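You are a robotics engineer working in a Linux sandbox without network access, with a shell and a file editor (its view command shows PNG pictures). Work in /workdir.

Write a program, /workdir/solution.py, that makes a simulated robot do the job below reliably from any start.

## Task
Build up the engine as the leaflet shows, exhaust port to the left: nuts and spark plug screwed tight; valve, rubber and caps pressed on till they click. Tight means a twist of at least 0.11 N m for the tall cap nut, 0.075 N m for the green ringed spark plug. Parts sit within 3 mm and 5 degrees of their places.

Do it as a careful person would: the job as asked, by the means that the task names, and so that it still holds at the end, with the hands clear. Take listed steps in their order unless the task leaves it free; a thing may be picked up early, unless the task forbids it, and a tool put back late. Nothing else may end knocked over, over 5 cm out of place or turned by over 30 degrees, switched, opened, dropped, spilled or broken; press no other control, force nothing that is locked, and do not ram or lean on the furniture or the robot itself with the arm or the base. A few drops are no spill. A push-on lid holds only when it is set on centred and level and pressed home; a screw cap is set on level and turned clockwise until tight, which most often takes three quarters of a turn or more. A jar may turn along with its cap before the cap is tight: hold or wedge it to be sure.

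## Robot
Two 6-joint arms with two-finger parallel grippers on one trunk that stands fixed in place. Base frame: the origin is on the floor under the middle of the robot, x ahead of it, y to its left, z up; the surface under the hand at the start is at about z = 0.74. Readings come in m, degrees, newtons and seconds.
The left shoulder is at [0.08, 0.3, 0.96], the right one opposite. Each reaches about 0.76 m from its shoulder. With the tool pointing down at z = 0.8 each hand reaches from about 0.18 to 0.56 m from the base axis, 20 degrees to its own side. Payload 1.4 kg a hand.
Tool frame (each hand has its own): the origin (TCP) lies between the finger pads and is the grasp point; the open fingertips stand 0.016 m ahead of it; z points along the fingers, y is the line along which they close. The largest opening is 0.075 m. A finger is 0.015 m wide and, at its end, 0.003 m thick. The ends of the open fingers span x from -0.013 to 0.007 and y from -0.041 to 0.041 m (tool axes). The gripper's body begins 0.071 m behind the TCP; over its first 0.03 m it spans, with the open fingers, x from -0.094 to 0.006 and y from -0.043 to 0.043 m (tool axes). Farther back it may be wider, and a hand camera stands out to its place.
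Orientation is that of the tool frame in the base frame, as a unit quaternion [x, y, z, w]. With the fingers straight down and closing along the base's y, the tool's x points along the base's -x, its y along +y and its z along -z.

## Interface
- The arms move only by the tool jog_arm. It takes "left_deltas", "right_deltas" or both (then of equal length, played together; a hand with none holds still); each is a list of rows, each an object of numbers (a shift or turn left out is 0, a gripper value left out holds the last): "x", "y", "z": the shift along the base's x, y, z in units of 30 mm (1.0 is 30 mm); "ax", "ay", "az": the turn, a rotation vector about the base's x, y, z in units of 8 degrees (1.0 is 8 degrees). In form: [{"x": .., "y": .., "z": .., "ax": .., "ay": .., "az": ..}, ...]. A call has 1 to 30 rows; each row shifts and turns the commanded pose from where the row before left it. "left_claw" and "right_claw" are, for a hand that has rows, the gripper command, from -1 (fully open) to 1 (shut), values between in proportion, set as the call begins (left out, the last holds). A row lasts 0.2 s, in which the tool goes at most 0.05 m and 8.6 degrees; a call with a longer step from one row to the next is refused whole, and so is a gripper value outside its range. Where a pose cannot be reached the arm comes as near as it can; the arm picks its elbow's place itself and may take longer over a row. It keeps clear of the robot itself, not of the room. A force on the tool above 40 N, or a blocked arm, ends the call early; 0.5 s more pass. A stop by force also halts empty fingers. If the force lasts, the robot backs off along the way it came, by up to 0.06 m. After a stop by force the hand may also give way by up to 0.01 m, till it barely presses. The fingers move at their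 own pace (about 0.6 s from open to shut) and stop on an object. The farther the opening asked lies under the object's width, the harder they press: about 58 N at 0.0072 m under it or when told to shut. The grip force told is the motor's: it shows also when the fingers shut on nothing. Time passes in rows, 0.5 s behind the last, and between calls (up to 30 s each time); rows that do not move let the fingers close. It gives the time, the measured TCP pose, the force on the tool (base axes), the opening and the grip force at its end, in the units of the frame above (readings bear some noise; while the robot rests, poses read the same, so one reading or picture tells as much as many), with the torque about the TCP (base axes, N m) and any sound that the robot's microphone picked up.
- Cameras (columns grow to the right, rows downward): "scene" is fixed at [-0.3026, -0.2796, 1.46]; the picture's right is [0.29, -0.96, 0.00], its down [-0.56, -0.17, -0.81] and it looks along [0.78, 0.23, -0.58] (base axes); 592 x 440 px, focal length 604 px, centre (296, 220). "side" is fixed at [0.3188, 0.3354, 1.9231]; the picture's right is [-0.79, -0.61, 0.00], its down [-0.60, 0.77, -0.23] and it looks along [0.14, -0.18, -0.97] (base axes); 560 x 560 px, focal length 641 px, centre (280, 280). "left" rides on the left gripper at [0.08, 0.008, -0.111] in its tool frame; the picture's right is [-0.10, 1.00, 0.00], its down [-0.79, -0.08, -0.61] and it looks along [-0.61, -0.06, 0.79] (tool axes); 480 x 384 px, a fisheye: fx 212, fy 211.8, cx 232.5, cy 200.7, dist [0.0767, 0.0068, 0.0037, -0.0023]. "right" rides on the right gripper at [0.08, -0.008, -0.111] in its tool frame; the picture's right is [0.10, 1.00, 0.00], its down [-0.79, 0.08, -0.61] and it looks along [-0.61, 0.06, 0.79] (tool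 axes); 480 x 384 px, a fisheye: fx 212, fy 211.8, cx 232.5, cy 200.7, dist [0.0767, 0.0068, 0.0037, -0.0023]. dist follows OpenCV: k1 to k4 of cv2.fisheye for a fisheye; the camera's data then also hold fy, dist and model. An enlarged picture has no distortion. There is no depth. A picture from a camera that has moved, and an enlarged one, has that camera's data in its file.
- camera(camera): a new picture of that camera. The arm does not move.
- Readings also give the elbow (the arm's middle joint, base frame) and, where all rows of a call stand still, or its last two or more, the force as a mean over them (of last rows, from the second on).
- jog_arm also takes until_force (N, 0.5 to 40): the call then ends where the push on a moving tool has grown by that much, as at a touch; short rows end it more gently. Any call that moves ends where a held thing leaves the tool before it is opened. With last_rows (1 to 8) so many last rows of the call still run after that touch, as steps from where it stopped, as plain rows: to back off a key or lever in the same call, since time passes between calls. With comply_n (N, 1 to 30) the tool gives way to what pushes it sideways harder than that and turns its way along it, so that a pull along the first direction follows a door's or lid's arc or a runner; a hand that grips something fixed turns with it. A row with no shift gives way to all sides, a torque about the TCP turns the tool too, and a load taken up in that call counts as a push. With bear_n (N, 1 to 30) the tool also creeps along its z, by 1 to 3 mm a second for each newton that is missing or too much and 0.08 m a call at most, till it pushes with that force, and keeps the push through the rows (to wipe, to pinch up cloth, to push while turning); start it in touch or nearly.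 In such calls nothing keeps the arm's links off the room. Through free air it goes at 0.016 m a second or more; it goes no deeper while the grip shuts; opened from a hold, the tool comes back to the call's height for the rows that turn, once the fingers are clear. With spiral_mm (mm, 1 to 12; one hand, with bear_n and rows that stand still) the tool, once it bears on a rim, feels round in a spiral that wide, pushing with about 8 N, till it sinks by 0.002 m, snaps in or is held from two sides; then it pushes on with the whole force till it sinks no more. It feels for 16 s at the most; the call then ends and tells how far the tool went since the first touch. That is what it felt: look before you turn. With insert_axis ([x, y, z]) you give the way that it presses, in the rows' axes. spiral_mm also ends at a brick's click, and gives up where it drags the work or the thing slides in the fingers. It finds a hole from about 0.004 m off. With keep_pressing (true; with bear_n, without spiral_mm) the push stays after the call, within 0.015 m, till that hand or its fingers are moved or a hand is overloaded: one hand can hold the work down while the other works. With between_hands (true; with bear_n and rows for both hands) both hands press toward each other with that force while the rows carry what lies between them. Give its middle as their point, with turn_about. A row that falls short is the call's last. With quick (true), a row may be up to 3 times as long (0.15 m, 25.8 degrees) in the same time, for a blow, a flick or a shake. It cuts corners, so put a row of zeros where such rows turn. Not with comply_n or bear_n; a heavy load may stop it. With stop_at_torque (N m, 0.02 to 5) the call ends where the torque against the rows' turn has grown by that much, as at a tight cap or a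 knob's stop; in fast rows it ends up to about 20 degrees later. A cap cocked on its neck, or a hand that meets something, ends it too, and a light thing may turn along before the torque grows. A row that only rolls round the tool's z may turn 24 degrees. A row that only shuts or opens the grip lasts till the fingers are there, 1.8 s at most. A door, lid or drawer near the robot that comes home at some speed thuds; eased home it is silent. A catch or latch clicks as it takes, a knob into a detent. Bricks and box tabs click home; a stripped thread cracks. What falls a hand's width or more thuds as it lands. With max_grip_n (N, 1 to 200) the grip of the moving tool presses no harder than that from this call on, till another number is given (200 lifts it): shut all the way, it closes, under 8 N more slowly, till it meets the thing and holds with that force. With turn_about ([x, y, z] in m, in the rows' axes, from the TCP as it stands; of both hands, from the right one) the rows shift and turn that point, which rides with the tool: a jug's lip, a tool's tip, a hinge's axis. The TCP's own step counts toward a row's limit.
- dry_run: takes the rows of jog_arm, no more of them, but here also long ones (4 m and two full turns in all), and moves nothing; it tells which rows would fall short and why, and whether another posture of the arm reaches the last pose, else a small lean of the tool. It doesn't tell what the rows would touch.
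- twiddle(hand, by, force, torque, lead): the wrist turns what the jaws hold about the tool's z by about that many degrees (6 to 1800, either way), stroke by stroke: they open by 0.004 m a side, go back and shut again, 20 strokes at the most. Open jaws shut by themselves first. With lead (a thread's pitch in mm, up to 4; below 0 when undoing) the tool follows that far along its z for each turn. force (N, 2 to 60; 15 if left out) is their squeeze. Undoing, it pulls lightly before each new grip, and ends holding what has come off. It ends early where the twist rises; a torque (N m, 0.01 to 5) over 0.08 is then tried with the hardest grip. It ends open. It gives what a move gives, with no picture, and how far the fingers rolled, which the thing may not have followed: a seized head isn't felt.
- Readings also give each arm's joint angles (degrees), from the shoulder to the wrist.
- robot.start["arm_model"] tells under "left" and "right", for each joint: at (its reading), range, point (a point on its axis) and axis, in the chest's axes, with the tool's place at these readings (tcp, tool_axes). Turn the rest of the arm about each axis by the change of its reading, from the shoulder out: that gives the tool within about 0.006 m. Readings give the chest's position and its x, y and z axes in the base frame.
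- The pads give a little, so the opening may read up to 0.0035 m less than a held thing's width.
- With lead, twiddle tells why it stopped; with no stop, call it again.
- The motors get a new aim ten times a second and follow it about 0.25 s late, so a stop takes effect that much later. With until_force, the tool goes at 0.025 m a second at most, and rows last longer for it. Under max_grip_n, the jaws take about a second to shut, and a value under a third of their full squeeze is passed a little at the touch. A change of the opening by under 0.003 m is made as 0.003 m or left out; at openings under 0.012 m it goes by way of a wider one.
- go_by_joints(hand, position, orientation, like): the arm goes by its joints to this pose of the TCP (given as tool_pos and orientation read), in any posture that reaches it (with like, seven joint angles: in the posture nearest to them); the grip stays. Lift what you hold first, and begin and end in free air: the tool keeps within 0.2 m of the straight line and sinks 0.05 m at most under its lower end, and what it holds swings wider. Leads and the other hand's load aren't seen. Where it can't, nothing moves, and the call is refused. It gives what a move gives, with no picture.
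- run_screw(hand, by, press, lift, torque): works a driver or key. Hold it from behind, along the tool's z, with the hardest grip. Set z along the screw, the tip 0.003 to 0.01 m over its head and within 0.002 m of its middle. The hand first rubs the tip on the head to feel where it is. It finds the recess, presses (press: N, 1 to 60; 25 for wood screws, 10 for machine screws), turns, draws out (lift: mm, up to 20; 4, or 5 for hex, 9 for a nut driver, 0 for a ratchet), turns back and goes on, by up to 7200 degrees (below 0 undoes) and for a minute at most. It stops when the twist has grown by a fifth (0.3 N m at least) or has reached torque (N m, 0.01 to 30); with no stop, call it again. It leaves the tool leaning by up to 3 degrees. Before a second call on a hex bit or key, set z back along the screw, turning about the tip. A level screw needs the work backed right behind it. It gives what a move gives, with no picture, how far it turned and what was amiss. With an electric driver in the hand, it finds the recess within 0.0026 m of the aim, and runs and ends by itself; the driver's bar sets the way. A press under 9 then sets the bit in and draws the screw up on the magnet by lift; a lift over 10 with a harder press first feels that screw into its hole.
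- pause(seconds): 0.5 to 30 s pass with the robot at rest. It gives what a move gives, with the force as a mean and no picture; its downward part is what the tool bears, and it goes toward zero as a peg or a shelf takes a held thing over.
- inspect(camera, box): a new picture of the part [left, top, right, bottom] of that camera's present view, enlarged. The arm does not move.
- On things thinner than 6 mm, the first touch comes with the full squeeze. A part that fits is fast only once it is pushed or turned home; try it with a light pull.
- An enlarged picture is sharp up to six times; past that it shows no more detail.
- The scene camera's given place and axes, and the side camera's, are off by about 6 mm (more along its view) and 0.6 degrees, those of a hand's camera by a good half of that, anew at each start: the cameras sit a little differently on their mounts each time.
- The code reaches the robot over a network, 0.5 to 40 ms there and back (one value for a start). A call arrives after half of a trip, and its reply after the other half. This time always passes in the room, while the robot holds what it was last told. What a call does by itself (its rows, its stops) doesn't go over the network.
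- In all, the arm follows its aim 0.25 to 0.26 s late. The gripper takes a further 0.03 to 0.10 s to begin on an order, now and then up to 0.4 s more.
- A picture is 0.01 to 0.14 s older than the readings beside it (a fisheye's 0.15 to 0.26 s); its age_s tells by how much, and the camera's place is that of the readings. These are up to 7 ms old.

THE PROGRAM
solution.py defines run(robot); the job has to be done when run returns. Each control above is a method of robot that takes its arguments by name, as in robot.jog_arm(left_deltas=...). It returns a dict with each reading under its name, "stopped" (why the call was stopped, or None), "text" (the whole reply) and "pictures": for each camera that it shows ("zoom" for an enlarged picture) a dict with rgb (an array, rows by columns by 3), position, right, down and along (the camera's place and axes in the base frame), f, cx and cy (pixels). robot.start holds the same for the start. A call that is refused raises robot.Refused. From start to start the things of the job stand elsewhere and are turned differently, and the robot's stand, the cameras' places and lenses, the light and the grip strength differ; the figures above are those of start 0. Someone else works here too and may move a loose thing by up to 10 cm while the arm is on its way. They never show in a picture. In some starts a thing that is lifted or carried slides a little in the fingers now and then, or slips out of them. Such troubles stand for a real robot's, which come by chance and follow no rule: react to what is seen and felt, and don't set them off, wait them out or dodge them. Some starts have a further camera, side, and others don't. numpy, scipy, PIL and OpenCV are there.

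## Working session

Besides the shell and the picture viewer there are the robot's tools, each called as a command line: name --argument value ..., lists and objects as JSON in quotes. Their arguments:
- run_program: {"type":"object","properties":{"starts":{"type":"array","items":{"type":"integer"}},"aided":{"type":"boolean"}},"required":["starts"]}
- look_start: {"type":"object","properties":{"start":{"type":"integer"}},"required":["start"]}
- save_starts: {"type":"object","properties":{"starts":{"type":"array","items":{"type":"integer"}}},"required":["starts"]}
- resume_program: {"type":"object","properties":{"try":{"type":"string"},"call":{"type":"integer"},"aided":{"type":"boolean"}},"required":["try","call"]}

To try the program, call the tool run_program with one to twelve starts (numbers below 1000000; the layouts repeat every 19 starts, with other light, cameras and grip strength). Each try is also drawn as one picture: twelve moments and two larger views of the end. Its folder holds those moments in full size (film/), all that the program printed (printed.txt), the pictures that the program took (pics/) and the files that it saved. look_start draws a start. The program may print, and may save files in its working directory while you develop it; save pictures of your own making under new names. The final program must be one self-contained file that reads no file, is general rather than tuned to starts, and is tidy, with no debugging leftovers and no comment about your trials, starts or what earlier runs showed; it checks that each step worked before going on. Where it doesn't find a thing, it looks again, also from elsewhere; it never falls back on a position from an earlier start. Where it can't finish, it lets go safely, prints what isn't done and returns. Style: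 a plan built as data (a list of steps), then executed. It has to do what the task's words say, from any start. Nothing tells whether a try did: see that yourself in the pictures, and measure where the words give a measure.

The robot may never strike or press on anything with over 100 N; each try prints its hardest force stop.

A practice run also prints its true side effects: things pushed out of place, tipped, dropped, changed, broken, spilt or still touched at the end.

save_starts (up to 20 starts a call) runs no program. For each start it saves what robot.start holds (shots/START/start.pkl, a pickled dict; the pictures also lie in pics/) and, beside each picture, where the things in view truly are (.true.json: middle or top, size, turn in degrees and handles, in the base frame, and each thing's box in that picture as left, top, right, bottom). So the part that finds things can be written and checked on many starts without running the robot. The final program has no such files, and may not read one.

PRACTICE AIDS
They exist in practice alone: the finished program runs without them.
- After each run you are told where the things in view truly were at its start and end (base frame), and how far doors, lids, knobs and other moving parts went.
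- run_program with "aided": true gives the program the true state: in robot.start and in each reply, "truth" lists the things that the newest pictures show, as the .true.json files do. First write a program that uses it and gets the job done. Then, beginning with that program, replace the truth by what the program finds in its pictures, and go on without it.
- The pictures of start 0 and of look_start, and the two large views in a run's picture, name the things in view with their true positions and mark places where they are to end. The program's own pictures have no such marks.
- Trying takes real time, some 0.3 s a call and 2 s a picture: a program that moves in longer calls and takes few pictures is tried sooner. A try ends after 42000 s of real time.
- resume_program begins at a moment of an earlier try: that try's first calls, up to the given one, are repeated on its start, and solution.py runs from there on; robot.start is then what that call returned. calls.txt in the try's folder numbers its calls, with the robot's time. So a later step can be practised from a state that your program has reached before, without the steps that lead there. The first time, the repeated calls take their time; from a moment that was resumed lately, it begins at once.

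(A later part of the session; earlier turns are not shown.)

```bash
cd /workdir; cat src/h_skills.py
```

```text
# ---------------------------------------------------------------- handling parts

def fingertips(point):
    """Poses of the hand in which the lowest edge of the fingertips is at a point."""
    yaw, lean = (a.ravel() * DEG for a in np.meshgrid(range(0, 360, 15), range(0, 60, 6)))
    R = stance(yaw, lean)
    edge = np.c_[FINGER_EDGE * np.minimum(lean / (15 * DEG), 1), 0 * lean, 16 + 0 * lean] * MM
    return poses_of(point - (R @ edge[..., None])[..., 0], R)


def steepness(poses):
    return 2 * (1 + poses[:, 2, 2])


class Hands(Survey):
    """Taking parts up and putting them down."""

    def examine(self, arm, part, slack=0.012, doubt=0.005):
        """Find a resting part again in a close picture. Tells whether it is there."""
        view, start = arm.picture(part.centre(), part.shape.radius + slack), part.T.copy()
        motions = [about(part.centre(), rot(Z * a * DEG)) for a in (0, -6, 6, -12, 12)]
        match = refind(view, part, self.covers(arm), part.spun(motions), slack, np.array([doubt, doubt, 0.0015]),
                       (1.5 * DEG, 1.5 * DEG, 8 * DEG), np.eye(3))[0]
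        trace('examine', part.name, match, G6(start, part.T))
        show(view, [part], 'examine')
        if match < 0.6:
            part.T = start
        return match >= 0.6

    def examine_load(self, arm):
        """Find how the part sits in the fingers. Tells whether it was made out."""
        part, axes = arm.load, arm.hand.T[:3, :3]
        if arm.has_lost():
            raise Trouble(f"the {part.name} has slipped out of the fingers")
        start, tips, best = part.T.copy(), apply(arm.hand.T, [0, 0, 0.01]), (0.5, part.T.copy())
        for slack, most, handicap in ((0.006, 12, 0), (0.016, 30, 0.06)):
            view = arm.picture(part.centre(), part.shape.radius + slack + 0.002)
            motions = [about(tips, rot(axes[:, 1] * a * DEG)) for a in sorted(range(-most, most + 1, 6), key=abs)]
            match = refind(view, part, [], part.spun(motions), slack, np.array([0.25, 0.1, 0.25]) * slack,
                           (2 * DEG, 5 * DEG, 3 * DEG), axes)[0]
            trace('load', part.name, match, G6(start, part.T), 'opening', arm.opening * 1000)
            show(view, [part], 'load')
            best = max(best, (match - handicap, part.T), key=lambda result: result[0])
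            part.T = start
            if match > 0.72:
                break
        part.T = best[1]
        return best[0] > 0.5

    def get_level(self, arm, point):
        """Learn from a wide picture of the big things round a point how high the hand is."""
        view = arm.picture(point, 0.16)
        bodies = [body for body in self.things(BLOCK, BOARD, RACK) if norm(body.centre() - point) < 0.2]
        free = [arm.hand.doubt(0.002, 0.005)] + [body.doubt((0.003, 0.003, 1e-5), (1e-5, 1e-5, 0.02)) for body in bodies]
        fit([(view, body) for body in bodies + [self.engine]], free, self.covers(arm), reach=6 * MM)
        trace('level', G6(arm.hand.prior, arm.hand.T))
        arm.learn()

    def take(self, move, part):
        """Pick a part up, with a look at it from several heights on the way down."""
        arm, start, way = move.arm, part.T, exit_way(part.T @ move.grasp)

        def tool(height):
            return shifted(part.spun_to(start) @ move.grasp, height * way)

        arm.other.park()
        arm.jaws(move.opening)
        heights = [0.08, HOVER, 0.014]
        path, room = arm.postures(np.array([tool(height) for height in np.linspace(0.08, HOVER, 4)]))
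        if room.min() < 2 * DEG or arm.free(path) < 2 * MM:
            del heights[0]
        arm.travel(arm.postures(tool(heights[0]))[0], rest=3)
        self.get_level(arm, part.centre())
        seen = self.examine(arm, part, doubt=0.002)
        for height in heights[1:]:
            if not seen and height < HOVER:
                raise Trouble(f"the {part.name} is not where it was")
            arm.glide(tool(height), step=0.007, rest=3, free=True)
            seen |= self.examine(arm, part, *((0.004, 0.001) if seen else (0.012, 0.002)))
        arm.glide(tool(MM), step=0.005)
        arm.settle(tool(0))
        arm.jaws(0, part.kind.grip, rows=7)
        trace('grip', arm.opening * 1000, 'of', move.width * 1000, arm.reply[arm.side + '_grasp_force'], G6(tool(0), arm.hand.T))
        if not 0.55 * move.width < arm.opening < move.width + 4 * MM:
            arm.jaws(move.opening, rows=4)
            arm.glide(shifted(arm.hand.T, HOVER * way), step=0.008)
            raise Trouble(f"the fingers have missed the {part.name}")
        centring = (inv(arm.hand.T) @ tool(0))[1, 3] * Y
        part.T, part.parent = shifted(move.skew @ inv(arm.hand.T) @ part.T, -centring), arm.hand
        arm.load, arm.gripped = part, arm.opening
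        arm.glide(shifted(arm.hand.T, HOVER * way), step=0.008, rest=3)
        arm.retreat()
        return self.examine_load(arm)

    def release(self, arm, rise=HOVER, margin=3 * MM):
        arm.load.hand_over(None)
        arm.load = None
        arm.play([arm.q] * 2)
        arm.jaws(min(arm.opening + 2 * margin + 1.5 * MM, MOST_OPEN), rows=4)
        arm.glide(shifted(arm.hand.T, rise * exit_way(arm.hand.T)), step=0.006, rest=3)

    def put_down(self, arm, planned=None):
        """Set the load on the bench: as planned, if the hold allows it."""
        part = arm.load
        for _ in range(3):
            spin = None if planned is None else Station(arm, part, planned, taking=False).best()
            T, hold = way_down(arm) if spin is None else planned @ spin, part.T
            arm.travel(arm.postures(shifted(T, 0.025 * Z) @ inv(hold))[0], rest=3)
            self.examine_load(arm)
            T = T @ inv(part.spun_to(hold)) @ part.T
            if norm(between(hold, part.spun_to(hold)) * np.repeat([1, 0.04], 3)) < 4 * MM:
                break
        self.get_level(arm, T[:3, 3])
        arm.glide(shifted(T, 4 * MM * Z) @ inv(part.T), step=0.007, rest=0)
        arm.glide(shifted(T, -4 * MM * Z) @ inv(part.T), step=0.002)
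        trace('put down', spin is not None, G6(T, part.world()))
        self.release(arm, margin=5 * MM)
        part.T = pose((*part.T[:2, 3], T[2, 3]), T[:3, :3])

    def recover(self):
        """Bring both hands into the open, and empty."""
        for arm in self.arms:
            if arm.load is not None:
                arm.play([arm.q] * 3)
            if arm.has_lost():
                arm.load.hand_over(None)
                arm.load = None
            if arm.load is None and arm.reply[arm.side + "_grasp_force"] > 4:
                arm.jaws(min(arm.opening + 0.008, MOST_OPEN), rows=4)
            arm.retreat()
        for arm in self.arms:
            if arm.load is not None:
                arm.other.park()
                self.put_down(arm)


# ---------------------------------------------------------------- fitting parts

class Fitter(Hands):
    """Work at the engine."""

    def __init__(self, robot):
        super().__init__(robot)
        self.tips = None

    def marks(self, point):
        """The things on the engine by which a camera finds its place near a point."""
        self.tips = self.tips or Body("tips", stud_tips_shape(), np.eye(4), self.engine)
        return [self.engine, self.tips] + [body for body in self.room.bodies if getattr(body, "fitted", False)
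                                           and norm(body.centre() - point) < 0.07 + 1.5 * body.shape.radius]

    def orient(self, arm, point):
        """Learn from a wide picture of the engine where the hand is."""
        view = arm.picture((point + self.place(30, 0, 70)) / 2, 0.11)
        arm.hand.doubt(0.003, 0.01)
        fit([(view, body) for body in self.marks(point)], [arm.hand], self.covers(arm), reach=6 * MM)
        trace('orient', arm.side, G6(arm.hand.prior, arm.hand.T))
        arm.learn()

    def watch(self, arm, mouth, path):
        """Bring the other arm's camera to where it sees a mouth from the side. Tells whether it got there."""
        part, point = arm.load, mouth[:3, 3]
        hand = Frame(shifted(mouth, 3 * MM * Z) @ inv(part.T))
        bodies = [Body(body.name, body.shape, body.T, hand) for body in arm.cover()]
        bodies += [body for body in self.room.bodies if body is not part]
        ahead = heading(point - apply(hand.T, arm.mount[:3, 3]))
        held = Body(part.name, part.shape, part.T, hand)

        def want(eyes):
            way = point - eyes
            return 4 * np.cos(np.arctan2(way[:, 1], way[:, 0]) - ahead) ** 2

        def sees(eye):
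            points = apply(held.world(), part.shape.outline(apply(inv(held.world()), eye))[0])
            points = points[thinned(len(points), 200)]
            points = points[unhidden(eye, points, [held], held)]
            rim = point + level(polygon(4 * MM, 6), 1.5 * MM)
            return unhidden(eye, points, bodies).mean() > 0.35 and unhidden(eye, rim, bodies).mean() > 0.8

        return arm.other.face(point, (0.19, 0.3), (10, 42), want, sees, path)

    def line_up(self, arm, point, watched):
        """Find in close pictures how the load stands to the engine."""
        part, marks, arms = arm.load, self.marks(point), [arm, arm.other][:1 + watched]
        if arm.has_lost():
            raise Trouble(f"the {part.name} has slipped out of the fingers")
        radius = max(0.04, part.shape.radius + 0.005)
        views = [one.picture((point + part.centre()) / 2, radius) for one in arms]
        free = [arm.hand.doubt(0.0015, 0.005), arm.other.hand.doubt(0.0005, 0.001)]
        free += [part.doubt((0.002, 0.0006, 0.002), (1 * DEG, 3 * DEG, 2 * DEG), arm.hand.T[:3, :3])]
        free += [body.doubt(0.3 * MM, 0.4 * DEG) for body in marks[2:]]
        covers = self.covers(arm) + arm.cover()
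        fit([(view, body) for view in views for body in marks], free, covers, reach=3 * MM)
        fit([(view, part) for view in views], [part], covers, reach=3 * MM)
        results = fit([(view, body) for body in [part] + marks for view in views], free, covers, reach=MM)
        trace('line up', np.array(results[:3 * len(views)]).T[0], G6(arm.hand.prior, arm.hand.T)[:3], 'part', G6(part.prior, part.T), 'sd', np.sqrt(np.diag(part.spread))[:3] * 1000)
        for view in views: show(view, [part] + marks, 'line up', covers)
        for one in arms:
            one.learn()
        return max(match for match, _ in results[:len(views)])

    def align(self, arm, mouth, watched):
        """Bring the load in line with a pose some millimetres under it. Gives its height over that pose."""
        part = arm.load
        lever = float(np.clip(part.shape.radius, 0.018, 0.04))
        for count in range(13):
            if self.line_up(arm, mouth()[:3, 3], watched) < 0.5:
                self.examine_load(arm)
            way, error = arm.sinking(part.world()[:3, 3]), gap(part.world(), part.over(mouth()))
            height = -error[2]
            shoulder = arm.linkage.jacobian(arm.q, part.world()[:3, 3])[:, 1]
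            error -= shoulder * error[2] / shoulder[2]
            trace('off', error[:2] * 1000, 'height', height * 1000, error[3:] / DEG)
            if not 2.5 * MM < height < 8 * MM:
                error[:3] += way * (height - 5 * MM) / -way[2]
            error[3:5] *= max(0, 1 - 0.5 * MM / lever / max(norm(error[3:5]), 1e-9))
            weights = np.diag([1, 1, 1, lever, lever, lever if part.kind.order else 0])
            weights[:3, :3] -= 0.7 * np.outer(way, way)
            if count == 12 or norm(weights @ error) < 0.55 * MM * (1 + count / 16):
                return height
            if norm(weights @ error) > 5 * MM:
                self.bring_to(arm, mouth(), 7 * MM)
            else:
                arm.nudge_by(error, part.world()[:3, 3], weights)

    def bring_to(self, arm, T, height, **options):
        arm.glide(shifted(arm.load.over(T), height * Z) @ inv(arm.load.T), step=0.005, **options)

    def insert(self, arm, mouth, depth, enough, watched, free):
        """Bring the load over a pose at which it enters an opening, and lower it so deep, or at least deep enough."""
        part = arm.load
        for _ in range(3):
            self.orient(arm, mouth()[:3, 3])
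            if free:
                self.examine_load(arm)
            self.bring_to(arm, mouth(), 7.5 * MM, free=free)
            height = self.align(arm, mouth, watched)
            arm.sink(part.world()[:3, 3], height + depth)
            self.line_up(arm, mouth()[:3, 3], watched)
            error = gap(part.over(mouth()), part.world())
            trace('lowered', error * np.repeat([1000, 1 / DEG], 3))
            if error[2] < -enough and norm(error[:2]) < 2.5 * MM:
                return
            self.bring_to(arm, mouth(), 12 * MM)
        raise Trouble(f"the {part.name} does not go on")

    def locate(self, arm, part, poses):
        """Find which of these poses, roughly, a part on the engine has. Tells whether it has one."""
        point, eyes = apply(poses[0], part.shape.middle), []
        covers = [body for body in self.room.bodies if body is not part]
        points = apply(poses[0], part.shape.edges[thinned(len(part.shape.edges), 60), :3])
        for count in range(3):
            if count and not any(one.other.park() or one.face(
                    point, (0.17 + part.shape.radius, 0.3 + part.shape.radius), (25, 75),
                    lambda ahead: sum(5 * np.exp(-np.sum((ahead - eye) ** 2, 1) / 0.12 ** 2) for eye in eyes),
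                    lambda eye: unhidden(eye, points, covers).mean() > 0.3) for one in [arm]):
                arm = arm.other
                continue
            self.orient(arm, point)
            view, results = arm.picture(point, part.shape.radius + 0.015), []
            eyes.append(view.eye())
            for T in poses:
                part.place(T)
                fit([(view, part)], [part.doubt(2 * MM, 4 * DEG)], self.covers(arm), reach=3 * MM)
                match, edges = fit([(view, part)], [part], self.covers(arm), MM)[0]
                results.append((match * min(edges / 25, 1), part.world()))
            match, T = max(results, key=lambda result: result[0])
            part.place(T if match > 0.62 else poses[0])
            trace('locate', part.name, np.array([m for m, _ in results]), G6(poses[0], T))
            show(view, [part], 'locate', self.covers(arm))
            if match > 0.62:
                return True
        return False

    def touch(self, part, spot, opening, dislike=lambda poses: 0):
        """Set the fingertips of one hand on a spot of a part, given in the part's frame. Gives the arm."""
        point = apply(part.world(), spot)
        poses = fingertips(point + MM * Z)
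        rise = max(HOVER, self.place(0, 0, STUD_TOP + 10)[2] - point[2]) if opening == STRADDLE else HOVER
        arm, T = best_touch(self.arms, poses, steepness(poses) + dislike(poses), opening, [part], rise)
        if arm is None:
            raise Trouble(f"no hand reaches the {part.name}")
        arm.other.park()
        arm.jaws(opening, 20, rows=3)
        arm.travel(arm.postures(shifted(T, rise * Z))[0], rest=3)
        self.orient(arm, point)
        arm.glide(shifted(T, 5 * MM * Z), step=0.008, free=True)
        self.orient(arm, point)
        arm.settle(shifted(T, 4 * MM * Z))
        arm.sink(point, 7 * MM)
        return arm

    def stroke(self, part, seat, thread):
        """The arm and the hand poses of the longest clockwise stroke that can be made on a seated part."""
        options = []
        for arm, lean in itertools.product(self.arms, range(24, 72, 6)):
            hold = pinch((0, 0, thread.height), Y, 0, 3, [lean])[0][0]
            yaws = heading(seat[:3, 3] - arm.linkage.foot) - np.arange(-120, 121, 5) * DEG
            poses = poses_of(seat[:3, 3], turns(2, yaws)) @ hold
            q, room = arm.linkage.readings(poses)
            room = np.minimum(room, arm.linkage.readings(poses_of(poses[:, :3, 3] + 0.012 * Z, poses[:, :3, :3]))[1])
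            room = [r if r > 0 and arm.clearance(one[None], thread.opening, [part]) > MM else -1 for one, r in zip(q, room)]
            for steps in (24, 12):
                windows = np.lib.stride_tricks.sliding_window_view(room, steps + 1).min(1)
                first = int(windows.argmax())
                if windows[first] > 3 * DEG:
                    cost = 24 / steps + lean / 90 + 2 * math.exp(-windows[first] / (5 * DEG))
                    options.append((cost, arm, poses[first:first + steps + 1]))
        if not options:
            raise Trouble(f"no hand can turn the {part.name}")
        return min(options, key=lambda option: option[0])[1:]

    def gauge(self, arm, part, seat):
        """How high a part on its thread stands over its seat."""
        self.orient(arm, seat[:3, 3])
        view, start = arm.picture(part.centre(), part.shape.radius + 0.01), part.world()
        part.place(pose((*seat[:2, 3], start[2, 3]), swing(start[:3, 2], Z) @ start[:3, :3]))
        match = refind(view, part, self.covers(arm), part.spun([np.eye(4)]), 0.005, np.array([0.0005, 0.0005, 0.003]),
                       (2 * DEG, 2 * DEG, 10 * DEG), np.eye(3))[0]
        show(view, [part], 'gauge')
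        trace('gauge', match, gap(seat, part.world())[:3] * 1000, 'tilt', angle(part.world()[:3, 2], Z) / DEG, 'phase', heading(part.world()[:3, 0]) / DEG % 60)
        if match < 0.55:
            part.place(start)
            raise Trouble(f"the {part.name} is not to be seen on its thread")
        return gap(seat, part.world())[2]

    def screw(self, part, seat, thread):
        """Turn a part that stands on its thread till the fingers slip on it. Tells whether it is tight."""
        arm, poses = self.stroke(part, seat, thread)
        trace('stroke', arm.side, len(poses), angle(poses[0, :3, 2], -Z) / DEG)
        arm.other.park()
        arm.jaws(thread.opening)
        height = gap(seat, part.world())[2]
        rise = (part.shape.high[2] - thread.height * MM + 0.02) * Z
        arm.travel(arm.postures(shifted(poses[0], height * Z + rise))[0], rest=3)

        def path():
            return arm.postures(poses_of(poses[:, :3, 3] + height * Z, poses[:, :3, :3]))[0]

        def turn_once(**claw):
            twists = []
            for piece, options in ((path()[1:-6], claw), (path()[-6:], {})):
                arm.follow(piece, rest=1, push=arm.leaning(-2 * Z, seat[:3, 3]), **options)
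                twists.append(arm.reply[arm.side + "_ft_torque"][2])
                trace('  twist', twists[-1], arm.opening * 1000, arm.reply[arm.side + '_grasp_force'], np.array(arm.reply[arm.side + '_ft_force']))
            arm.follow(path()[-2::-2], wait=4, **arm.claw(thread.opening))
            return np.array(twists)

        height = self.gauge(arm, part, seat)
        arm.glide(shifted(poses[0], height * Z), step=0.006)
        idle, slips = turn_once(), 0
        for count in range(1, 40 * 24 // len(poses)):
            twist = np.max(turn_once(wait=7, **arm.claw(0, thread.grip)) - idle)
            slips = slips + 1 if twist > thread.twist else 0
            if slips >= 2 or count % 4 == 0:
                height = self.gauge(arm, part, seat)
            if slips >= 2 and height < 1.2 * MM or slips == 8:
                break
        arm.glide(shifted(arm.hand.T, rise), step=0.008)
        return slips >= 2 and height < 2.5 * MM
```

```bash
cd /workdir; cat src/i_plan.py src/j_job.py dev/main.py dev/harness.py
```

```text
# ---------------------------------------------------------------- the plan

# Each step puts a part on its seat, a point in the frame of the part that bears it. The rest are heights over
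# the seat: the gates, at which the part enters something; how deep it is let into each; and how low the
# fingers take it. All are in mm.
Step = collections.namedtuple("Step", "kind bearer seat gates depth low finish")

PLAN = [
    Step(OIL_CAP, None, (140, -12, 77.8), [10.2], 6, 0, "press"),
    Step(VALVE, None, (86, 0, 62), [26], 12, 0, "press"),
    Step(RUBBER, VALVE, (0, 0, 34), [10], 7, 0, "press"),
    *[Step(DOWEL, None, (x, y, 87), [STUD_TOP - 87], 7, 6, "drop") for x, y in STUDS[:2]],
    Step(BASE_GASKET, None, (0, 0, DECK), [STUD_TOP - DECK], 7, 48, "aim"),
    Step(BARREL, None, (0, 0, 83.5), [STUD_TOP - 93.5, 48.7, 10], 7, 0, "bed"),
    Step(HEAD_GASKET, None, (0, 0, 157.5), [STUD_TOP - 157.5], 7, 6, "drop"),
    Step(HEAD, None, (0, 0, 159), [STUD_TOP - 159], 7, 0, "bed"),
    *[Step(WASHER, None, (x, y, 171), [STUD_TOP - 171], 4.5, 9.5, "drop") for x, y in STUDS],
    *[Step(NUT, None, (x, y, 173.5), [STUD_TOP - 173.5], 4, 2, "screw") for x, y in STUDS],
    Step(PLUG, HEAD, (0, 0, 0), [12], 5, 3, "screw"),
    Step(PLUG_CAP, PLUG, (0, 0, 35), [34], 7, 0, "press"),
]


# ---------------------------------------------------------------- carrying the plan out

class Job(Fitter):
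    """Does the steps of a plan, checks each, and tries again where one goes wrong."""

    def __init__(self, robot):
        super().__init__(robot)
        self.done, self.part, self.placed, self.clicked = 0, None, False, False

    def seat(self, step, spin=np.eye(4), height=0.0):
        """The pose of a step's part, so many mm over its seat."""
        bearer = self.engine if step.bearer is None else self.things(step.bearer)[0]
        return pose(apply(bearer.world(), np.array(step.seat) * MM) + height * MM * Z, self.engine.T[:3, :3]) @ spin

    def goal(self, step, part, arm):
        """The station at which an arm fits a part."""
        point = self.seat(step)[:3, 3]

        def extra(arm, poses):
            cost = steepness(poses) * (step.finish == "press")
            if step.finish == "screw":
                cost += np.minimum(((np.arccos(-poses[:, 2, 2]) - 36 * DEG) / (25 * DEG)) ** 2 + (poses[:, 2, 0] > 0), 1.5)
                cost += sum(0.4 * (arm.linkage.readings(about(point, rot(-Z * a)) @ poses)[1] < 3 * DEG) for a in (0.7, 1.5))
            return cost

        return Station(arm, part, self.seat(step, height=step.low), self.headroom(step), False, extra)

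    def headroom(self, step):
        return (step.gates[0] - step.low) * MM + 0.02

    def moves(self, step, part):
        return plan_moves(self.arms, part, [self.goal(step, part, arm).screen() for arm in self.arms])

    # ---- getting a part into the hand

    def renew(self, part):
        """Have a close look at a loose part, and look for it if it has gone."""
        return self.look_at(part) or self.search(part.kind, part.centre())

    def choose(self, step):
        """The part to take next, which may be one that is in the way, and the move for it."""
        if not self.loose(step.kind):
            self.search(step.kind, None if self.part is None else self.part.centre())
        parts, options = self.loose(step.kind), []
        for part in sorted(parts, key=lambda one: (one is not self.part, norm(one.centre() - self.engine.centre()))):
            options.append((self.moves(step, part)[1] if len(parts) > 1 else 0, part))
            if options[-1][0] < 2 * REGRASP_COST + 2:
                break
        part = min(options, key=lambda option: option[0])[1]
        self.part = self.renew(part)
        self.part.shunned = part.shunned
        moves, cost = self.moves(step, self.part)
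        trace('plan', self.part.name, cost, describe(self, moves))
        if moves:
            return self.part, moves[0]
        return self.clear_way(step, self.part)

    def clear_way(self, step, part):
        """A loose part that keeps the hands from another, and the move that takes it aside."""
        others = [body for body in self.room.bodies if isinstance(getattr(body, "kind", None), Kind)
                  and not body.fitted and body is not part and norm(body.centre() - part.centre()) < 0.2]
        for other in sorted(others, key=lambda body: norm(body.centre() - part.centre()) - body.shape.radius):
            self.room.bodies.remove(other)
            helps = self.moves(step, part)[0]
            self.room.bodies.append(other)
            if helps and plan_aside(self.arms, other):
                other = self.renew(other)
                move = plan_aside(self.arms, other)
                if move:
                    return other, move
        raise Trouble(f"no hand can get at the {part.name}")

    def fetch(self, step):
        """Take a step's part, putting it down on the way where need be. Gives the arm and the part's spin."""
        for _ in range(7):
            part, move = self.choose(step)
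            try:
                seen = self.take(move, part)
            except Trouble:
                holds = part.kind.holds
                part.shunned = part.shunned + np.exp(-np.sum((holds - holds[move.hold]) ** 2, (1, 2)) / 0.15)
                raise
            spin = self.goal(step, part, move.arm).best() if move.final and seen else None
            if spin is not None:
                return move.arm, spin
            self.put_down(move.arm, None if move.final else move.goal)
        raise Trouble(f"no hold on the {step.kind.name} serves")

    # ---- putting it on

    def put_on(self, step, arm, spin):
        """Take the load to its seat and let it go there."""
        part, gate = arm.load, step.gates[0]
        for _ in range(3):
            hold = part.T
            high = self.seat(step, spin, gate + (45 if part.kind.weight else 22))
            arm.travel(arm.postures(high @ inv(hold))[0], rest=3)
            self.examine_load(arm)
            spin = spin @ inv(part.spun_to(hold)) @ part.T
            if norm(between(hold, part.spun_to(hold)) * np.repeat([1, 0.04], 3)) < 3 * MM:
                break
            spin = self.goal(step, part, arm).best()
            if spin is None:
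                raise Trouble(f"the {part.name} has shifted in the fingers")
        way = [self.seat(step, spin, height) @ inv(part.T) for height in np.linspace(step.low, gate + 40, 4)]
        watched = self.watch(arm, self.seat(step, spin, gate), arm.postures(np.array(way))[0])
        trace('watched', watched)
        if watched:
            self.orient(arm.other, self.seat(step, spin, gate)[:3, 3])
        clicks, enough = arm.clicks, 1.3 if part.kind is OIL_CAP else step.depth / 2
        for gate in step.gates:
            self.insert(arm, lambda: self.seat(step, spin, gate), step.depth * MM, enough * MM, watched, gate == step.gates[0])
        self.placed = True
        try:
            getattr(self, {"screw": "start"}.get(step.finish, step.finish))(step, arm, spin, watched, clicks)
        finally:
            self.clicked = arm.clicks > clicks
            self.release(arm, max(self.headroom(step), HOVER))
        return arm

    def drop(self, step, arm, spin, watched, clicks):
        if gap(self.seat(step), arm.load.world())[2] > (step.low + 3) * MM:
            self.bring_to(arm, self.seat(step, spin), step.low * MM)

    def aim(self, step, arm, spin, watched, clicks):
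        self.bring_to(arm, self.seat(step, spin), (step.low + 2) * MM)
        self.align(arm, lambda: self.seat(step, spin, step.low - 4), watched)

    def bed(self, step, arm, spin, watched, clicks):
        part = arm.load
        self.bring_to(arm, self.seat(step, spin), -2 * MM)
        for force in (3, 5, 7, 9):
            self.line_up(arm, part.world()[:3, 3], watched)
            trace('bed', G6(self.seat(step, spin), part.world()))
            if self.standing(step, part) < 1.5 * MM:
                break
            arm.shake(part.centre(), 2 * MM, 4 * DEG, force + part.kind.weight / 2)

    def press(self, step, arm, spin, watched, clicks):
        part = arm.load
        if gap(self.seat(step), part.world())[2] > 6 * MM:
            self.bring_to(arm, self.seat(step, spin), 2 * MM)
        arm.jaws(0, rows=3)
        for force in (12, 20, 28, 36):
            if arm.clicks > clicks:
                break
            arm.press(part.world()[:3, 3], force)
            trace('press', force, arm.clicks, G6(self.seat(step, spin), part.world()), said(arm.reply))

    def start(self, step, arm, spin, watched, clicks):
        """Set the load on its thread, and turn it as far as the arm can."""
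        part, point = arm.load, self.seat(step)[:3, 3]
        arm.sink(part.world()[:3, 3], 3 * MM)
        arm.other.park()
        path, room = arm.postures(np.array([about(point, rot(-Z * a * DEG)) @ arm.hand.T for a in range(5, 125, 5)]))
        able = [room > 3 * DEG and arm.clearance(q[None], arm.opening + 0.008, [part]) > 0 for q, room in zip(path, room)]
        count = (able + [False]).index(False)
        trace('start', count * 5, G6(self.seat(step, spin), part.world()))
        if count:
            arm.follow(path[:count], rest=1, push=arm.leaning(-2 * Z, point))

    # ---- seeing that it is home

    def standing(self, step, part):
        """How high the highest point of a part's base is over its seat."""
        base = level(polygon(0.7 * part.shape.high[0], 8), 0)
        return float(apply(part.world(), base)[:, 2].max() - self.seat(step)[2, 3])

    def secure(self, step, arm):
        """See that the part which has been let go is home, and help it there if it is not."""
        part = self.part
        if step.finish == "screw":
            if not self.screw(part, self.seat(step), THREADS[part.kind]):
                raise Trouble(f"the {part.name} is not tight")
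            return
        spin = min(part.kind.spins, key=lambda spin: norm(gap(self.seat(step, spin), part.world())[3:]))
        for force in (25, 35, 45, 55, None):
            if not self.locate(arm, part, self.hangs(step, spin)):
                self.placed = False
                raise Trouble(f"the {part.name} is not at its seat")
            height = self.standing(step, part)
            trace('standing', height * 1000, self.clicked)
            if height < 2.5 * MM and (self.clicked or step.finish != "press" or force is None):
                return
            if force is not None:
                arm = self.thumb(part, force) if step.finish == "press" else self.tamp(step, part, spin)
        raise Trouble(f"the {part.name} does not go home")

    def hangs(self, step, spin):
        """The seat, and the poses in which a part may hang over it."""
        poses = [self.seat(step, spin, height) for height in (0, 4, 8, 11)]
        if step.kind.order == 4:
            across = self.engine.T[:3, :3] @ unit(X - Y)
            poses += [about(poses[1][:3, 3], rot(across * way * 7 * DEG)) @ self.seat(step, spin, 5.5) for way in (1, -1)]
        return poses

    def thumb(self, part, force):
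        """Press on the top of a part with the fingertips."""
        top = part.shape.high[2] * Z
        arm = self.touch(part, top, PRESS_OPENINGS.get(part.kind, 0.0))
        clicks = arm.clicks
        arm.press(apply(part.world(), top), force)
        trace('thumb', force, said(arm.reply))
        self.clicked |= arm.clicks > clicks
        arm.glide(shifted(arm.hand.T, HOVER * Z), step=0.008, rest=3)
        return arm

    def tamp(self, step, part, spin):
        """Push a hanging part down and towards its place, with a finger on each side of the stud where it is highest."""
        seat, top = self.seat(step, spin), min(part.shape.high[2], 0.012 if part.kind is HEAD else 1)
        spots = [apply(inv(seat), self.place(x, y)) * [1, 1, 0] + top * Z for x, y in STUDS]
        spot = max((spot for spot in spots if norm(spot[:2]) < part.shape.radius), key=lambda spot: apply(part.world(), spot)[2])
        point, out = apply(part.world(), spot), unit((apply(seat, spot) - self.place(0, 0)) * [1, 1, 0])
        arm = self.touch(part, spot, STRADDLE if part.kind is not DOWEL else 0.008, lambda poses: 2 * (poses[:, :3, 1] @ out) ** 2)
        way = (apply(seat, spot) - point) * [1, 1, 0]
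        way += MM * unit(way)
        path = arm.postures(np.array([shifted(arm.hand.T, way * share) for share in np.linspace(0.2, 1, 5)]))[0]
        arm.follow(path, push=arm.leaning(-1.5 * Z, point))
        arm.play([arm.q])
        arm.glide(shifted(arm.hand.T, HOVER * Z), step=0.008, rest=3)
        arm.retreat()
        return arm

    # ---- the whole

    def do(self, step):
        """Do one step. Tells whether that worked."""
        self.part, self.placed, arm = None, False, self.arms[0]
        for _ in range(ATTEMPTS):
            try:
                self.recover()
                if not self.placed:
                    arm = self.put_on(step, *self.fetch(step))
                    checkpoint(self, 'placed ' + step.kind.name)
                self.secure(step, arm)
            except Trouble as trouble:
                print(f"{step.kind.name}: {trouble}")
                checkpoint(self, 'trouble')
                continue
            T = self.part.world()
            self.part.place(pose((*T[:2, 3], self.seat(step)[2, 3] if step.kind is not PLUG_CAP else T[2, 3]), swing(T[:3, 2], Z) @ T[:3, :3]))
            self.part.hand_over(self.engine)
            self.part.fitted = True
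            return True
        return False

    def prepare(self):
        self.get_bearings()
        checkpoint(self, 'bearings')
        self.survey(self.bench_cells())
        checkpoint(self, 'surveyed')

    def work(self, plan):
        while self.done < len(plan) and self.do(plan[self.done]):
            self.done += 1
            checkpoint(self, f'done {self.done} {plan[self.done - 1].kind.name}')
def script(robot,e):
    global STATE
    QUIET.update(['step','settle','cand','found','mount'])
    if e is None:
        e=STATE=Job(robot);e.prepare()
        print('found',[(b.name,(apply(inv(e.engine.T),b.centre())*1000).round().tolist(),round(angle(b.T[:3,2],Z)/DEG),round(float(b.merit),2)) for b in e.room.bodies[1:]])
    e.work(PLAN[:LAST])
    e.recover()
    for a in e.arms: a.park()
    print('END',e.done)
LAST=99
ATTEMPTS=3
import pickle,time,traceback,glob,os,sys
np.set_printoptions(precision=2,suppress=True,linewidth=170)
QUIET=set()
def trace(tag,*a):
    if tag.strip() not in QUIET: print(ROBOT.n,tag,*[f'{x:.2f}' if isinstance(x,float) else x for x in a])
def G6(a,b): return gap(a,b)*np.repeat([1000,1/DEG],3)
def said(r): return ' / '.join(l[:90] for l in r['text'].split('\n') if not l.startswith(('left','right','chest')))
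def describe(e,moves): return [(m.arm.side,'hold %d lean %.0f'%(m.hold,angle(m.grasp[:3,2],-Z)/DEG*np.sign(-m.grasp[2,0])),'skew %.0f'%(norm(rotvec(m.skew[:3,:3]))/DEG),round(m.opening*1000),apply(inv(e.engine.T),m.goal[:3,3]).round(2).tolist(),round(m.goal[2,2],1).item()) for m in moves]
def record(tag,arm,path):
    with open('moves.pkl','ab') as f: pickle.dump((tag,arm.side,path[-4:],arm.q,arm.aim,arm.linkage.weight(arm.q),arm.load.name if arm.load else None,np.r_[arm.reply[arm.side+'_ft_force'],arm.reply[arm.side+'_ft_torque']]),f)
class Counted:
    def __init__(s,robot): s.robot=robot;s.start=robot.start;s.Refused=robot.Refused;s.n=0;s.last=robot.start;s.log=[]
    def __getattr__(s,k):
        f=getattr(s.robot,k)
        def call(**a):
            s.n+=1;r=f(**a)
            if 't' in r: s.last=r
            with open('replies.pkl','ab') as o: pickle.dump((s.n,k,{**r,'pictures':{c:{**P,'rgb':None} for c,P in r.get('pictures',{}).items()}}),o)
            with open('replies.txt','a') as o: o.write(f"{s.n} {k} {({x:(len(y) if x.endswith('deltas') else y) for x,y in a.items()})} stopped={r.get('stopped')} | "+' / '.join(l for l in r['text'].split('\n') if not l.startswith(('left_','right_','chest')))+'\n')
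            return r
        return call
def _named():
    g={k:v for k,v in globals().items() if isinstance(v,(type,Shape)) or callable(v) and getattr(v,'__module__',None)==__name__ or type(v).__name__ in('Kind','Sort')}
    for k,v in list(g.items()):
        if type(v).__name__ in('Kind','Sort'): g[k+'.shape']=v.shape
    g.update({f'F{k}':v for k,v in FINGERS.items()})
    return g
def checkpoint(state,label=''):
    names={id(v):k for k,v in _named().items()};names[id(ROBOT)]='ROBOT'
    class P(pickle.Pickler):
        def persistent_id(s,o): return names.get(id(o))
    r=ROBOT.last
    with open(f"ck_{r['t']:.1f}_{ROBOT.n}.pkl",'wb') as f:
        pickle.dump((np.r_[r['left_tool_pos'],r['right_tool_pos']],ROBOT.n),f);P(f).dump(state)
    print(f"CK call {ROBOT.n} t {r['t']:.0f} cpu {time.process_time():.0f} {label}")
def load_ck(path,robot=None):
    names=_named();names['ROBOT']=robot
    class U(pickle.Unpickler):
        def persistent_load(s,k): return names[k]
    with open(path,'rb') as f:
        n=pickle.load(f)[1];return U(f).load(),n
def restore():
    r=ROBOT.start
    if r['t']==0: return None
    if 'SNAP' in globals(): return from_snap(*SNAP)[0]
    here=np.r_[r['left_tool_pos'],r['right_tool_pos']]
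    files=[f for f in sorted(glob.glob("/workdir/runs/*/ck_*.pkl"),reverse=True) if abs(float(f.split('ck_')[1].split('_')[0])-r['t'])<3+r['t']*.01]
    best=min(files,key=lambda f:round(norm(pickle.load(open(f,'rb'))[0]-here)*1000+.2*abs(float(f.split('ck_')[1].split('_')[0])-r['t']),1))
    state,ROBOT.n=load_ck(best,ROBOT);print('resumed',best,r['t'],(pickle.load(open(best,'rb'))[0]-here)*1000)
    if 'upgrade' in globals(): upgrade(state)
    for a in state.arms: a.read(r)
    return state
def pack(view,**kw):
    a=view.arm
    return dict(rgb=cv2.imencode('.png',view.rgb)[1],f=view.f,cx=view.centre[0]+.5,cy=view.centre[1]+.5,hand=view.frame.parent.T.copy(),mount=view.frame.T.copy(),
        side=a.side,opening=a.opening,q=a.q.copy(),oq=a.other.q.copy(),ohand=a.other.hand.T.copy(),oopening=a.other.opening,**kw)
def show(view,bodies,name='',covers=()):
    im=(255*(view.rgb[...,::-1]/255.)**(1/1.3)).astype(np.uint8).copy()
    for k,b in enumerate(bodies):
        n,p,a=visible(view,b,covers,250,border=0)
        for u,v in view.project(apply(b.world(),p)): cv2.circle(im,(int(round(u*4)),int(round(v*4))),3,[(0,255,0),(255,255,0),(255,0,255),(0,255,255)][k%4],-1,cv2.LINE_AA,2)
    cv2.putText(im,f'{ROBOT.n} {name}',(4,14),0,.5,(0,255,255),1);cv2.imwrite(f'v{ROBOT.n:04d}_{len(glob.glob(f"v{ROBOT.n:04d}*"))}.jpg',im)
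def run(robot):
    global ROBOT
    ROBOT=Counted(robot);out=sys.stdout;sys.stdout=open('log.txt','w',buffering=1)
    global STATE
    STATE=restore()
    try: script(ROBOT,STATE)
    except Exception:
        traceback.print_exc(file=sys.stdout)
        if STATE is not None: checkpoint(STATE,'crash')
    sys.stdout.close();sys.stdout=out;print(''.join(open('log.txt').readlines()[-2:])[-200:])
SHAPES={}
def snap(tag,e,args):
    names={id(v):k for k,v in _named().items()};names[id(ROBOT)]='ROBOT'
    class P(pickle.Pickler):
        def persistent_id(s,o):
            if id(o) in names: return names[id(o)]
            if isinstance(o,np.ndarray) and o.dtype==np.uint8 and o.size>50000: return ('blank',o.shape)
            if isinstance(o,Shape):
                if id(o) not in SHAPES:
                    SHAPES[id(o)]=(len(SHAPES),o)
                    with open('shapes.pkl','ab') as f: pickle.dump(o.__dict__,f)
                return ('shape',SHAPES[id(o)][0])
    import io,zlib
    b=io.BytesIO();P(b).dump((e,args))
    with open('snaps.pkl','ab') as f: pickle.dump((tag,ROBOT.n,getattr(e,'done',0),zlib.compress(b.getvalue(),3)),f)
def _wrap(cls,name):
    f=getattr(cls,name)
    def g(self,*a,**k):
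        if 'ROBOT' in globals() and not globals().get('OFFLINE'): snap(name,self,(a,k))
        return f(self,*a,**k)
    setattr(cls,name,g)
for _n in ('line_up','orient','examine','examine_load','locate','gauge','get_level','look_at','moves','search','stroke','put_down'): _wrap(Job,_n)
def from_snap(run,n):
    """state of the last snapshot taken at call n of a run"""
    import io,zlib
    def every(path):
        with open(f'/workdir/runs/{run}/{path}','rb') as f:
            while 1:
                try: yield pickle.load(f)
                except EOFError: return
    shapes=[]
    for d in every('shapes.pkl'): o=Shape.__new__(Shape);o.__dict__.update(d);shapes.append(o)
    x=[x for x in every('snaps.pkl') if x[1]==n][0];names=_named();names['ROBOT']=ROBOT
    class U(pickle.Unpickler):
        def persistent_load(u,k): return (np.zeros(k[1],np.uint8) if k[0]=='blank' else shapes[k[1]]) if isinstance(k,tuple) else names[k]
    e,(a,k)=U(io.BytesIO(zlib.decompress(x[3]))).load();ROBOT.n=n
    if 'upgrade' in globals(): upgrade(e)
    for arm in e.arms: arm.read(ROBOT.start)
    return e,a
```

```bash
cd /workdir; sed -n 75,154p src/d_linkage.py; sed -n 1,225p src/e_arm.py
```

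```text
        bend = np.arccos(np.clip(cosine, -1, 1))
        elbow = bend - np.angle(self.bars[2] / self.bars[1])
        shoulder = np.angle(rest / (self.bars[1] + self.bars[2] * np.exp(1j * elbow)))
        angles = np.stack([swivel, shoulder, elbow, wrap(pitch - shoulder - elbow),
                           np.arccos(np.clip(R[..., 1, 2], -1, 1)), np.arctan2(R[..., 1, 0], R[..., 1, 1])], -1)
        room = np.minimum(angles - self.limits[:, 0], self.limits[:, 1] - angles).min(-1)
        spare = upper + fore - np.abs(rest)
        return angles, np.minimum(room, (spare - 4.5 * MM) * DEG / (1.3 * MM))

    def weight(self, angles):
        """The torque of the arm's weight about each joint."""
        points, axes, T = self.links(angles)
        ends = np.concatenate([points[..., 1:, :], (T @ [-0.04, 0, -0.04, 1])[..., None, :3]], -2)
        outer = np.cumsum(MASSES[::-1])[::-1, None]
        moments = np.cumsum((MASSES[:, None] * (points + ends) / 2)[..., ::-1, :], -2)[..., ::-1, :] - outer * points
        return 9.8 * (axes[..., 1] * moments[..., 0] - axes[..., 0] * moments[..., 1])

    def base(self):
        return shifted(about(self.foot, rot(self.errors[BASE][3:])), self.errors[BASE][:3])

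    def slip(self, q, slack=0.0):
        """True joint angles less their readings; slack (-1 to 1) is where each motor stands within its play."""
        return self.errors[OFFSET] + self.errors[SAG] * self.weight(q) + self.errors[PLAY] * slack

    def true(self, q, slack=0.0):
        """The links where they truly are at the given readings."""
        points, axes, T = self.links(q + self.slip(q, slack))
        base = self.base()
        return apply(base, points), axes @ base[:3, :3].T, base @ T

    def readings(self, T):
        """The readings at which the tool truly has these poses, and the room left to the limits."""
        angles, room = self.solve(inv(self.base()) @ T)
        q = angles - self.slip(angles - self.errors[OFFSET])
        return q, np.minimum(room, np.minimum(q - self.limits[:, 0], self.limits[:, 1] - q).min(-1))

    def jacobian(self, q, point=None):
        points, axes, T = self.true(q)
        return np.c_[np.cross(axes, (T[:3, 3] if point is None else point) - points), axes].T

    def influence(self, q, slack):
        """The tool's true pose, and how each error nudges it."""
        T = self.true(q, slack)[2]
        back = np.kron(np.eye(2), T[:3, :3].T)
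        J = back @ self.jacobian(q)
        base = np.eye(6)
        base[:3, 3:] = np.cross(np.eye(3), T[:3, 3] - self.foot).T
        return T, np.hstack([J, J * self.weight(q), J * slack, back @ base, np.eye(6)])


def calibrate(sightings, engine, engine_free):
    """Fit the arms' errors, and the engine's place, to hand poses that were seen relative to the engine."""
    linkages = list(dict.fromkeys(s[0] for s in sightings))
    size = len(ERROR_SPREAD)
    sigma = np.r_[np.array([0.05, 0.05, 0.2]) * (1 if engine_free else 1e-7), np.tile(ERROR_SPREAD, len(linkages))]
    roughness = np.diag(np.r_[np.full(3, 0.5 * MM), np.full(3, 0.1 * DEG)] ** 2)
    for round_number in range(4):
        total = np.diag(sigma ** -2.0)
        push = total @ np.concatenate([np.zeros(3)] + [USUAL_ERRORS - k.errors for k in linkages])
        for linkage, q, slack, seen, spread in sightings:
            T, influence = linkage.influence(q, slack)
            J = np.zeros((6, len(sigma)))
            first = 3 + size * linkages.index(linkage)
            J[:, first:first + size] = influence
            J[:3, :3] = -T[:3, :3].T @ np.c_[X, Y, np.cross(Z, T[:3, 3] - engine.T[:3, 3])]
            J[3:, 2] = -T[2, :3]
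            error = between(nudge(T, linkage.errors[MOUNT]), engine.T @ seen)
            weight = np.linalg.inv(spread + roughness)
            if round_number:
                weight /= 1 + error @ weight @ error / 30
            total += J.T @ weight @ J
            push += J.T @ weight @ error
        spread = np.linalg.inv(total * np.outer(sigma, sigma)) * np.outer(sigma, sigma)
        step = spread @ push
        engine.T = pose(engine.T[:3, 3] + [step[0], step[1], 0], rot(Z * step[2]) @ engine.T[:3, :3])
        for k, linkage in enumerate(linkages):
            own = slice(3 + size * k, 3 + size * (k + 1))
            linkage.errors, linkage.spread = linkage.errors + step[own], spread[own, own]


# ---------------------------------------------------------------- the room and the arms

class Body(Frame):
    """A thing with a shape and a pose."""

    def __init__(self, name, shape, T, parent=None, halo=-0.25 * MM):
        super().__init__(T, parent, shape)
        self.name, self.halo = name, halo

    def centre(self):
        return apply(self.world(), self.shape.middle)


def trunk_shape():
    s = Shape(10)
    s.box((-250, -431, 785), (150, 431, 850), "black")
    for side in (1, -1):
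        s.lathe([(54, 850), (54, 1015)], "black", at(60, side * 300))
    s.box((-160, -50, 895), (-30, 50, 1500), "black")
    return s.finish()


class Room:
    """Everything that stands on or by the bench."""

    def __init__(self):
        self.trunk = Body("trunk", trunk_shape(), np.eye(4))
        self.bodies = []
        self.engine = None
        self.walls = np.zeros((0, 4))

    def clearance(self, balls, skip=(), table=True):
        """The least gap between the balls (rows of x, y, z and radius) and the things."""
        balls = balls.reshape(-1, 4)
        least = (balls[:, 2] - balls[:, 3]).min() - TABLE if table else 1.0
        for wall in self.walls:
            least = min(least, (balls[:, :3] @ wall[:3] + wall[3] - balls[:, 3]).min())
        low, high = (balls[:, :3] - balls[:, 3:]).min(0), (balls[:, :3] + balls[:, 3:]).max(0)
        for body in self.bodies:
            centre = body.centre()
            if body not in skip and norm(centre - np.clip(centre, low, high)) < body.shape.radius + 0.04:
                least = min(least, body.shape.gap(apply(inv(body.world()), balls[:, :3]), balls[:, 3]))
        return least

    def touching(self, balls, skip):
        """For each set of balls: whether any of them is inside a thing."""
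        hit = np.zeros(len(balls), bool)
        for body in self.bodies + [self.trunk]:
            near = np.linalg.norm(balls[:, 0, :3] - body.centre(), axis=1) < body.shape.radius + 0.22
            for chunk in np.array_split(np.flatnonzero(near & ~hit & (body not in skip)), len(balls) // 300 + 1):
                points, radii = apply(inv(body.world()), balls[chunk, :, :3]), balls[chunk, :, 3]
                inside = np.linalg.norm(points - np.clip(points, body.shape.low, body.shape.high), axis=2) <= radii
                inside[inside] = body.shape.distance(points[inside]) < radii[inside]
                hit[chunk] = inside.any(1)
        return hit

    def floor(self, points):
        """The height of what there is to rest on under each point."""
        heights = np.full(points.shape[:-1], TABLE)
        for body in self.bodies:
            if body.shape.floors:
                local = apply(inv(body.world()), points)
                for x, y, wide, deep, top in body.shape.floors:
                    heights[(np.abs(local[..., 0] - x) < wide) & (np.abs(local[..., 1] - y) < deep)] = TABLE + top
        return heights

    def dropped(self, shape, T):
        """A pose, lowered or raised till the shape rests on something."""
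        points = apply(T, shape.skin[:, :3])
        return shifted(T, Z * (self.floor(points) - points[:, 2]).max())


def carried(poses, balls):
    """Balls given in a frame, at each of its poses."""
    points = balls[:, :3] @ np.swapaxes(poses[..., :3, :3], -1, -2) + poses[..., None, :3, 3]
    return np.concatenate([points, np.broadcast_to(balls[:, 3:], points.shape[:-1] + (1,))], -1)


def hand_balls(opening):
    """Balls that cover the hand; those far from the fingertips are padded, since their place is less sure."""
    finger = FINGER_BALLS + [0, opening / 2, 0, 0]
    balls = np.vstack([finger, finger * [1, -1, 1, 1], PALM_BALLS])
    balls[:, 3] += 0.03 * np.maximum(np.linalg.norm(balls[:, :3] * [1, 0, 1], axis=1) - 0.02, 0)
    return balls


def stance(yaw, pitch, roll=0.0):
    """Tool orientations that lean from straight down towards a heading, then roll about the fingers."""
    return turns(2, yaw) @ turns(1, -pitch) @ DOWN @ turns(2, roll)


def poses_of(positions, matrices):
    T = np.zeros(np.broadcast_shapes(np.shape(positions)[:-1], np.shape(matrices)[:-2]) + (4, 4))
    T[..., :3, :3], T[..., :3, 3], T[..., 3, 3] = matrices, positions, 1
    return T


FOLDED = np.radians([0, -52, 130, 58, 90, 0])
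ROOM_TO_LIMITS = 4 * DEG
MOST_OPEN = 0.075
JOINT_COST = np.array([1.5, 1.0, 1.0, 0.6, 0.6, 0.4])
UNLOADED = np.array([True, False, False, False, True, True])
JITTER = np.array([0.08, 0.13, 0.17, 0.2, 0.2, 0.3]) * DEG
STIFFNESS = np.array([80.0, 80.0, 80.0, 10.0, 10.0, 10.0])


class Arm:
    """One arm with its hand and camera. Poses are the true ones, as far as they are known."""

    def __init__(self, robot, side, room):
        self.robot, self.side, self.room = robot, side, room
        self.linkage = Linkage(robot.start, side)
        self.lens = robot.start["pictures"][side]
        self.other = self.load = self.command = None
        self.gripped = 0.0
        self.fix, self.fixed_at = np.eye(4), FOLDED
        self.q, self.slack = FOLDED, np.zeros(6)
        self.adrift, self.boost, self.clicks, self.bench = True, np.full(6, 1.1), 0, None
        self.droop, self.drag, self.lessons = np.radians([0, -0.3, 0, 0, 0, 0]), np.zeros(6), np.zeros(6)
        self.read(robot.start)
        axes = rot(rotvec(np.c_[self.lens["right"], self.lens["down"], self.lens["along"]]))
        self.mount = inv(self.told) @ pose(self.lens["position"], axes)

    # ---- readings

    def read(self, reply):
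        self.reply = reply
        self.told = pose(reply[self.side + "_tool_pos"], Rotation.from_quat(reply[self.side + "_orientation"]).as_matrix())
        before, self.q = self.q, self.linkage.angles(reply[self.side + "_joint angles"], self.told[:3, 3])
        self.opening = float(reply[self.side + "_opening"])
        if self.command is None:
            self.command = self.q
        self.aim = self.command - self.burden(self.q)
        lead = self.aim - self.q
        loose = np.where(np.abs(lead) > 0.15 * DEG, np.sign(lead), self.slack + (self.q - before) / (0.16 * DEG))
        self.slack = np.clip(np.where(UNLOADED, loose, lead / self.friction(self.q)), -1, 1)
        self.hand = Frame(self.correction(self.q) @ self.modelled())
        self.fingers = [Body("finger", shape, pose((0, side * self.opening / 2, 0)), self.hand, 0.6 * MM)
                        for side, shape in FINGERS.items()]
        self.palm = Body("palm", PALM, np.eye(4), self.hand, 3 * MM)
        if self.load is not None:
            self.load.parent = self.hand

    def modelled(self):
        return self.linkage.true(self.q, self.slack)[2]

    def correction(self, q):
        """What the last sighting of the engine added to the model; it fades away from that posture."""
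        share = math.exp(-(norm(q - self.fixed_at) / 0.6) ** 2)
        anchor = self.linkage.links(self.fixed_at)[2]
        return blend(anchor, self.fix @ anchor, share) @ inv(anchor)

    def learn(self):
        """Keep what a fit has found of the hand's pose."""
        self.fix, self.fixed_at = self.hand.T @ inv(self.modelled()), self.q

    def postures(self, T):
        """The readings that give these poses of the hand, and the room left to the joints' limits."""
        middle = self.linkage.readings(T.reshape(-1, 4, 4)[-1])[0]
        return self.linkage.readings(inv(self.correction(middle)) @ T)

    def heft(self, q):
        """The torque with which each joint carries the load."""
        if self.load is None:
            return 0.0
        points, axes, T = self.linkage.links(q)
        centre = (T @ np.r_[apply(self.load.T, self.load.shape.middle), 1])[..., None, :3]
        return self.load.kind.weight * np.cross(axes, centre - points)[..., 2]

    def friction(self, q):
        """How far the command must be ahead of each joint to keep it moving."""
        degrees = np.array([0.35, 0.35, 0.6, 1.0, 0.95, 0.74]) + np.abs(self.linkage.weight(q)) * [0, 0.12, 0.08, 0.25, 0, 0]
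        return (degrees + np.abs(self.heft(q)) * np.array([0, 0.18, 0.13, 0.7, 0.7, 0.7])) * DEG + self.drag

    def burden(self, q):
        """How far the command must be ahead of each joint to carry the arm and its load."""
        return self.droop + self.heft(q) / STIFFNESS

    # ---- keeping clear

    def limb_balls(self, q):
        points, axes, _ = self.linkage.true(q)
        back = unit(points[..., 2, :] - points[..., 3, :])
        knee = points[..., 2, :] + 0.055 * np.cross(axes[..., 2, :], back)
        spans = [(points[..., 1, :], points[..., 2, :], 5, 0.05), (knee, points[..., 3, :], 6, 0.045),
                 (points[..., 4, :], points[..., 4, :] - 0.06 * axes[..., 4, :], 3, 0.04)]
        return np.stack([np.concatenate([a + (b - a) * share, np.full(a.shape[:-1] + (1,), radius)], -1)
                         for a, b, count, radius in spans for share in np.linspace(0, 1, count)], -2)

    def outline(self, q):
        """A few coarse balls for the whole arm."""
        hand = np.array([(-0.04, 0, -0.15, 0.04), (-0.07, 0, -0.07, 0.06), (-0.02, 0, -0.07, 0.06),
                         (-0.01, 0, -0.015, 0.045), (0.04, 0, -0.122, 0.025), (0.088, 0, -0.122, 0.025)])
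        if self.load is not None:
            hand = np.vstack([hand, np.r_[apply(self.load.T, self.load.shape.middle), self.load.shape.radius]])
        return np.concatenate([self.limb_balls(q), carried(self.linkage.true(q)[2], hand)], -2)

    def apart(self, q, other_q):
        a, b = self.outline(q).reshape(-1, 1, 4), self.other.outline(other_q).reshape(1, -1, 4)
        return float((np.linalg.norm(a[..., :3] - b[..., :3], axis=2) - a[..., 3] - b[..., 3]).min())

    def clearance(self, q, opening=None, skip=(), table=True):
        """The least gap between the empty arm, in any of these postures, and the room or the trunk."""
        balls, limbs = hand_balls(self.opening if opening is None else opening), self.limb_balls(q)
        hand, told = carried(self.linkage.true(q)[2], balls), carried(self.linkage.links(q)[2], balls[:-6])
        outer = np.concatenate([part for one in (hand, told) for part in (one[..., ::4, :], one[..., -len(PALM_BALLS):, :])]
                               + [limbs[..., 6:, :] + [0, 0, 0, 0.01]], -2).reshape(-1, 4)
        least = min(self.room.trunk.shape.gap(outer[:, :3], outer[:, 3]) - 0.008,
                    self.room.clearance(limbs[..., 3:, :], skip) - 0.006)
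        return least if least < 0 else min(least, self.room.clearance(hand, skip, table))

    def free(self, path):
        """The least gap on a way through open space, the load and the other arm included."""
        skip = [self.load]
        least = min(self.apart(path, self.other.q) - 0.005, self.clearance(path, skip=skip))
        if self.load is not None and least > 0:
            load = carried(self.linkage.true(path)[2] @ self.load.T, self.load.shape.skin)
            outer = load.reshape(-1, 4)
            least = min(least, self.room.clearance(load, skip), self.room.trunk.shape.gap(outer[:, :3], outer[:, 3]))
        return least

    def divided(self, corners, shift, turn_by):
        """Postures along straight lines in joint space, close enough for the tool to move in such steps."""
        path = [corners[0][None]]
        for a, b in zip(corners, corners[1:]):
```

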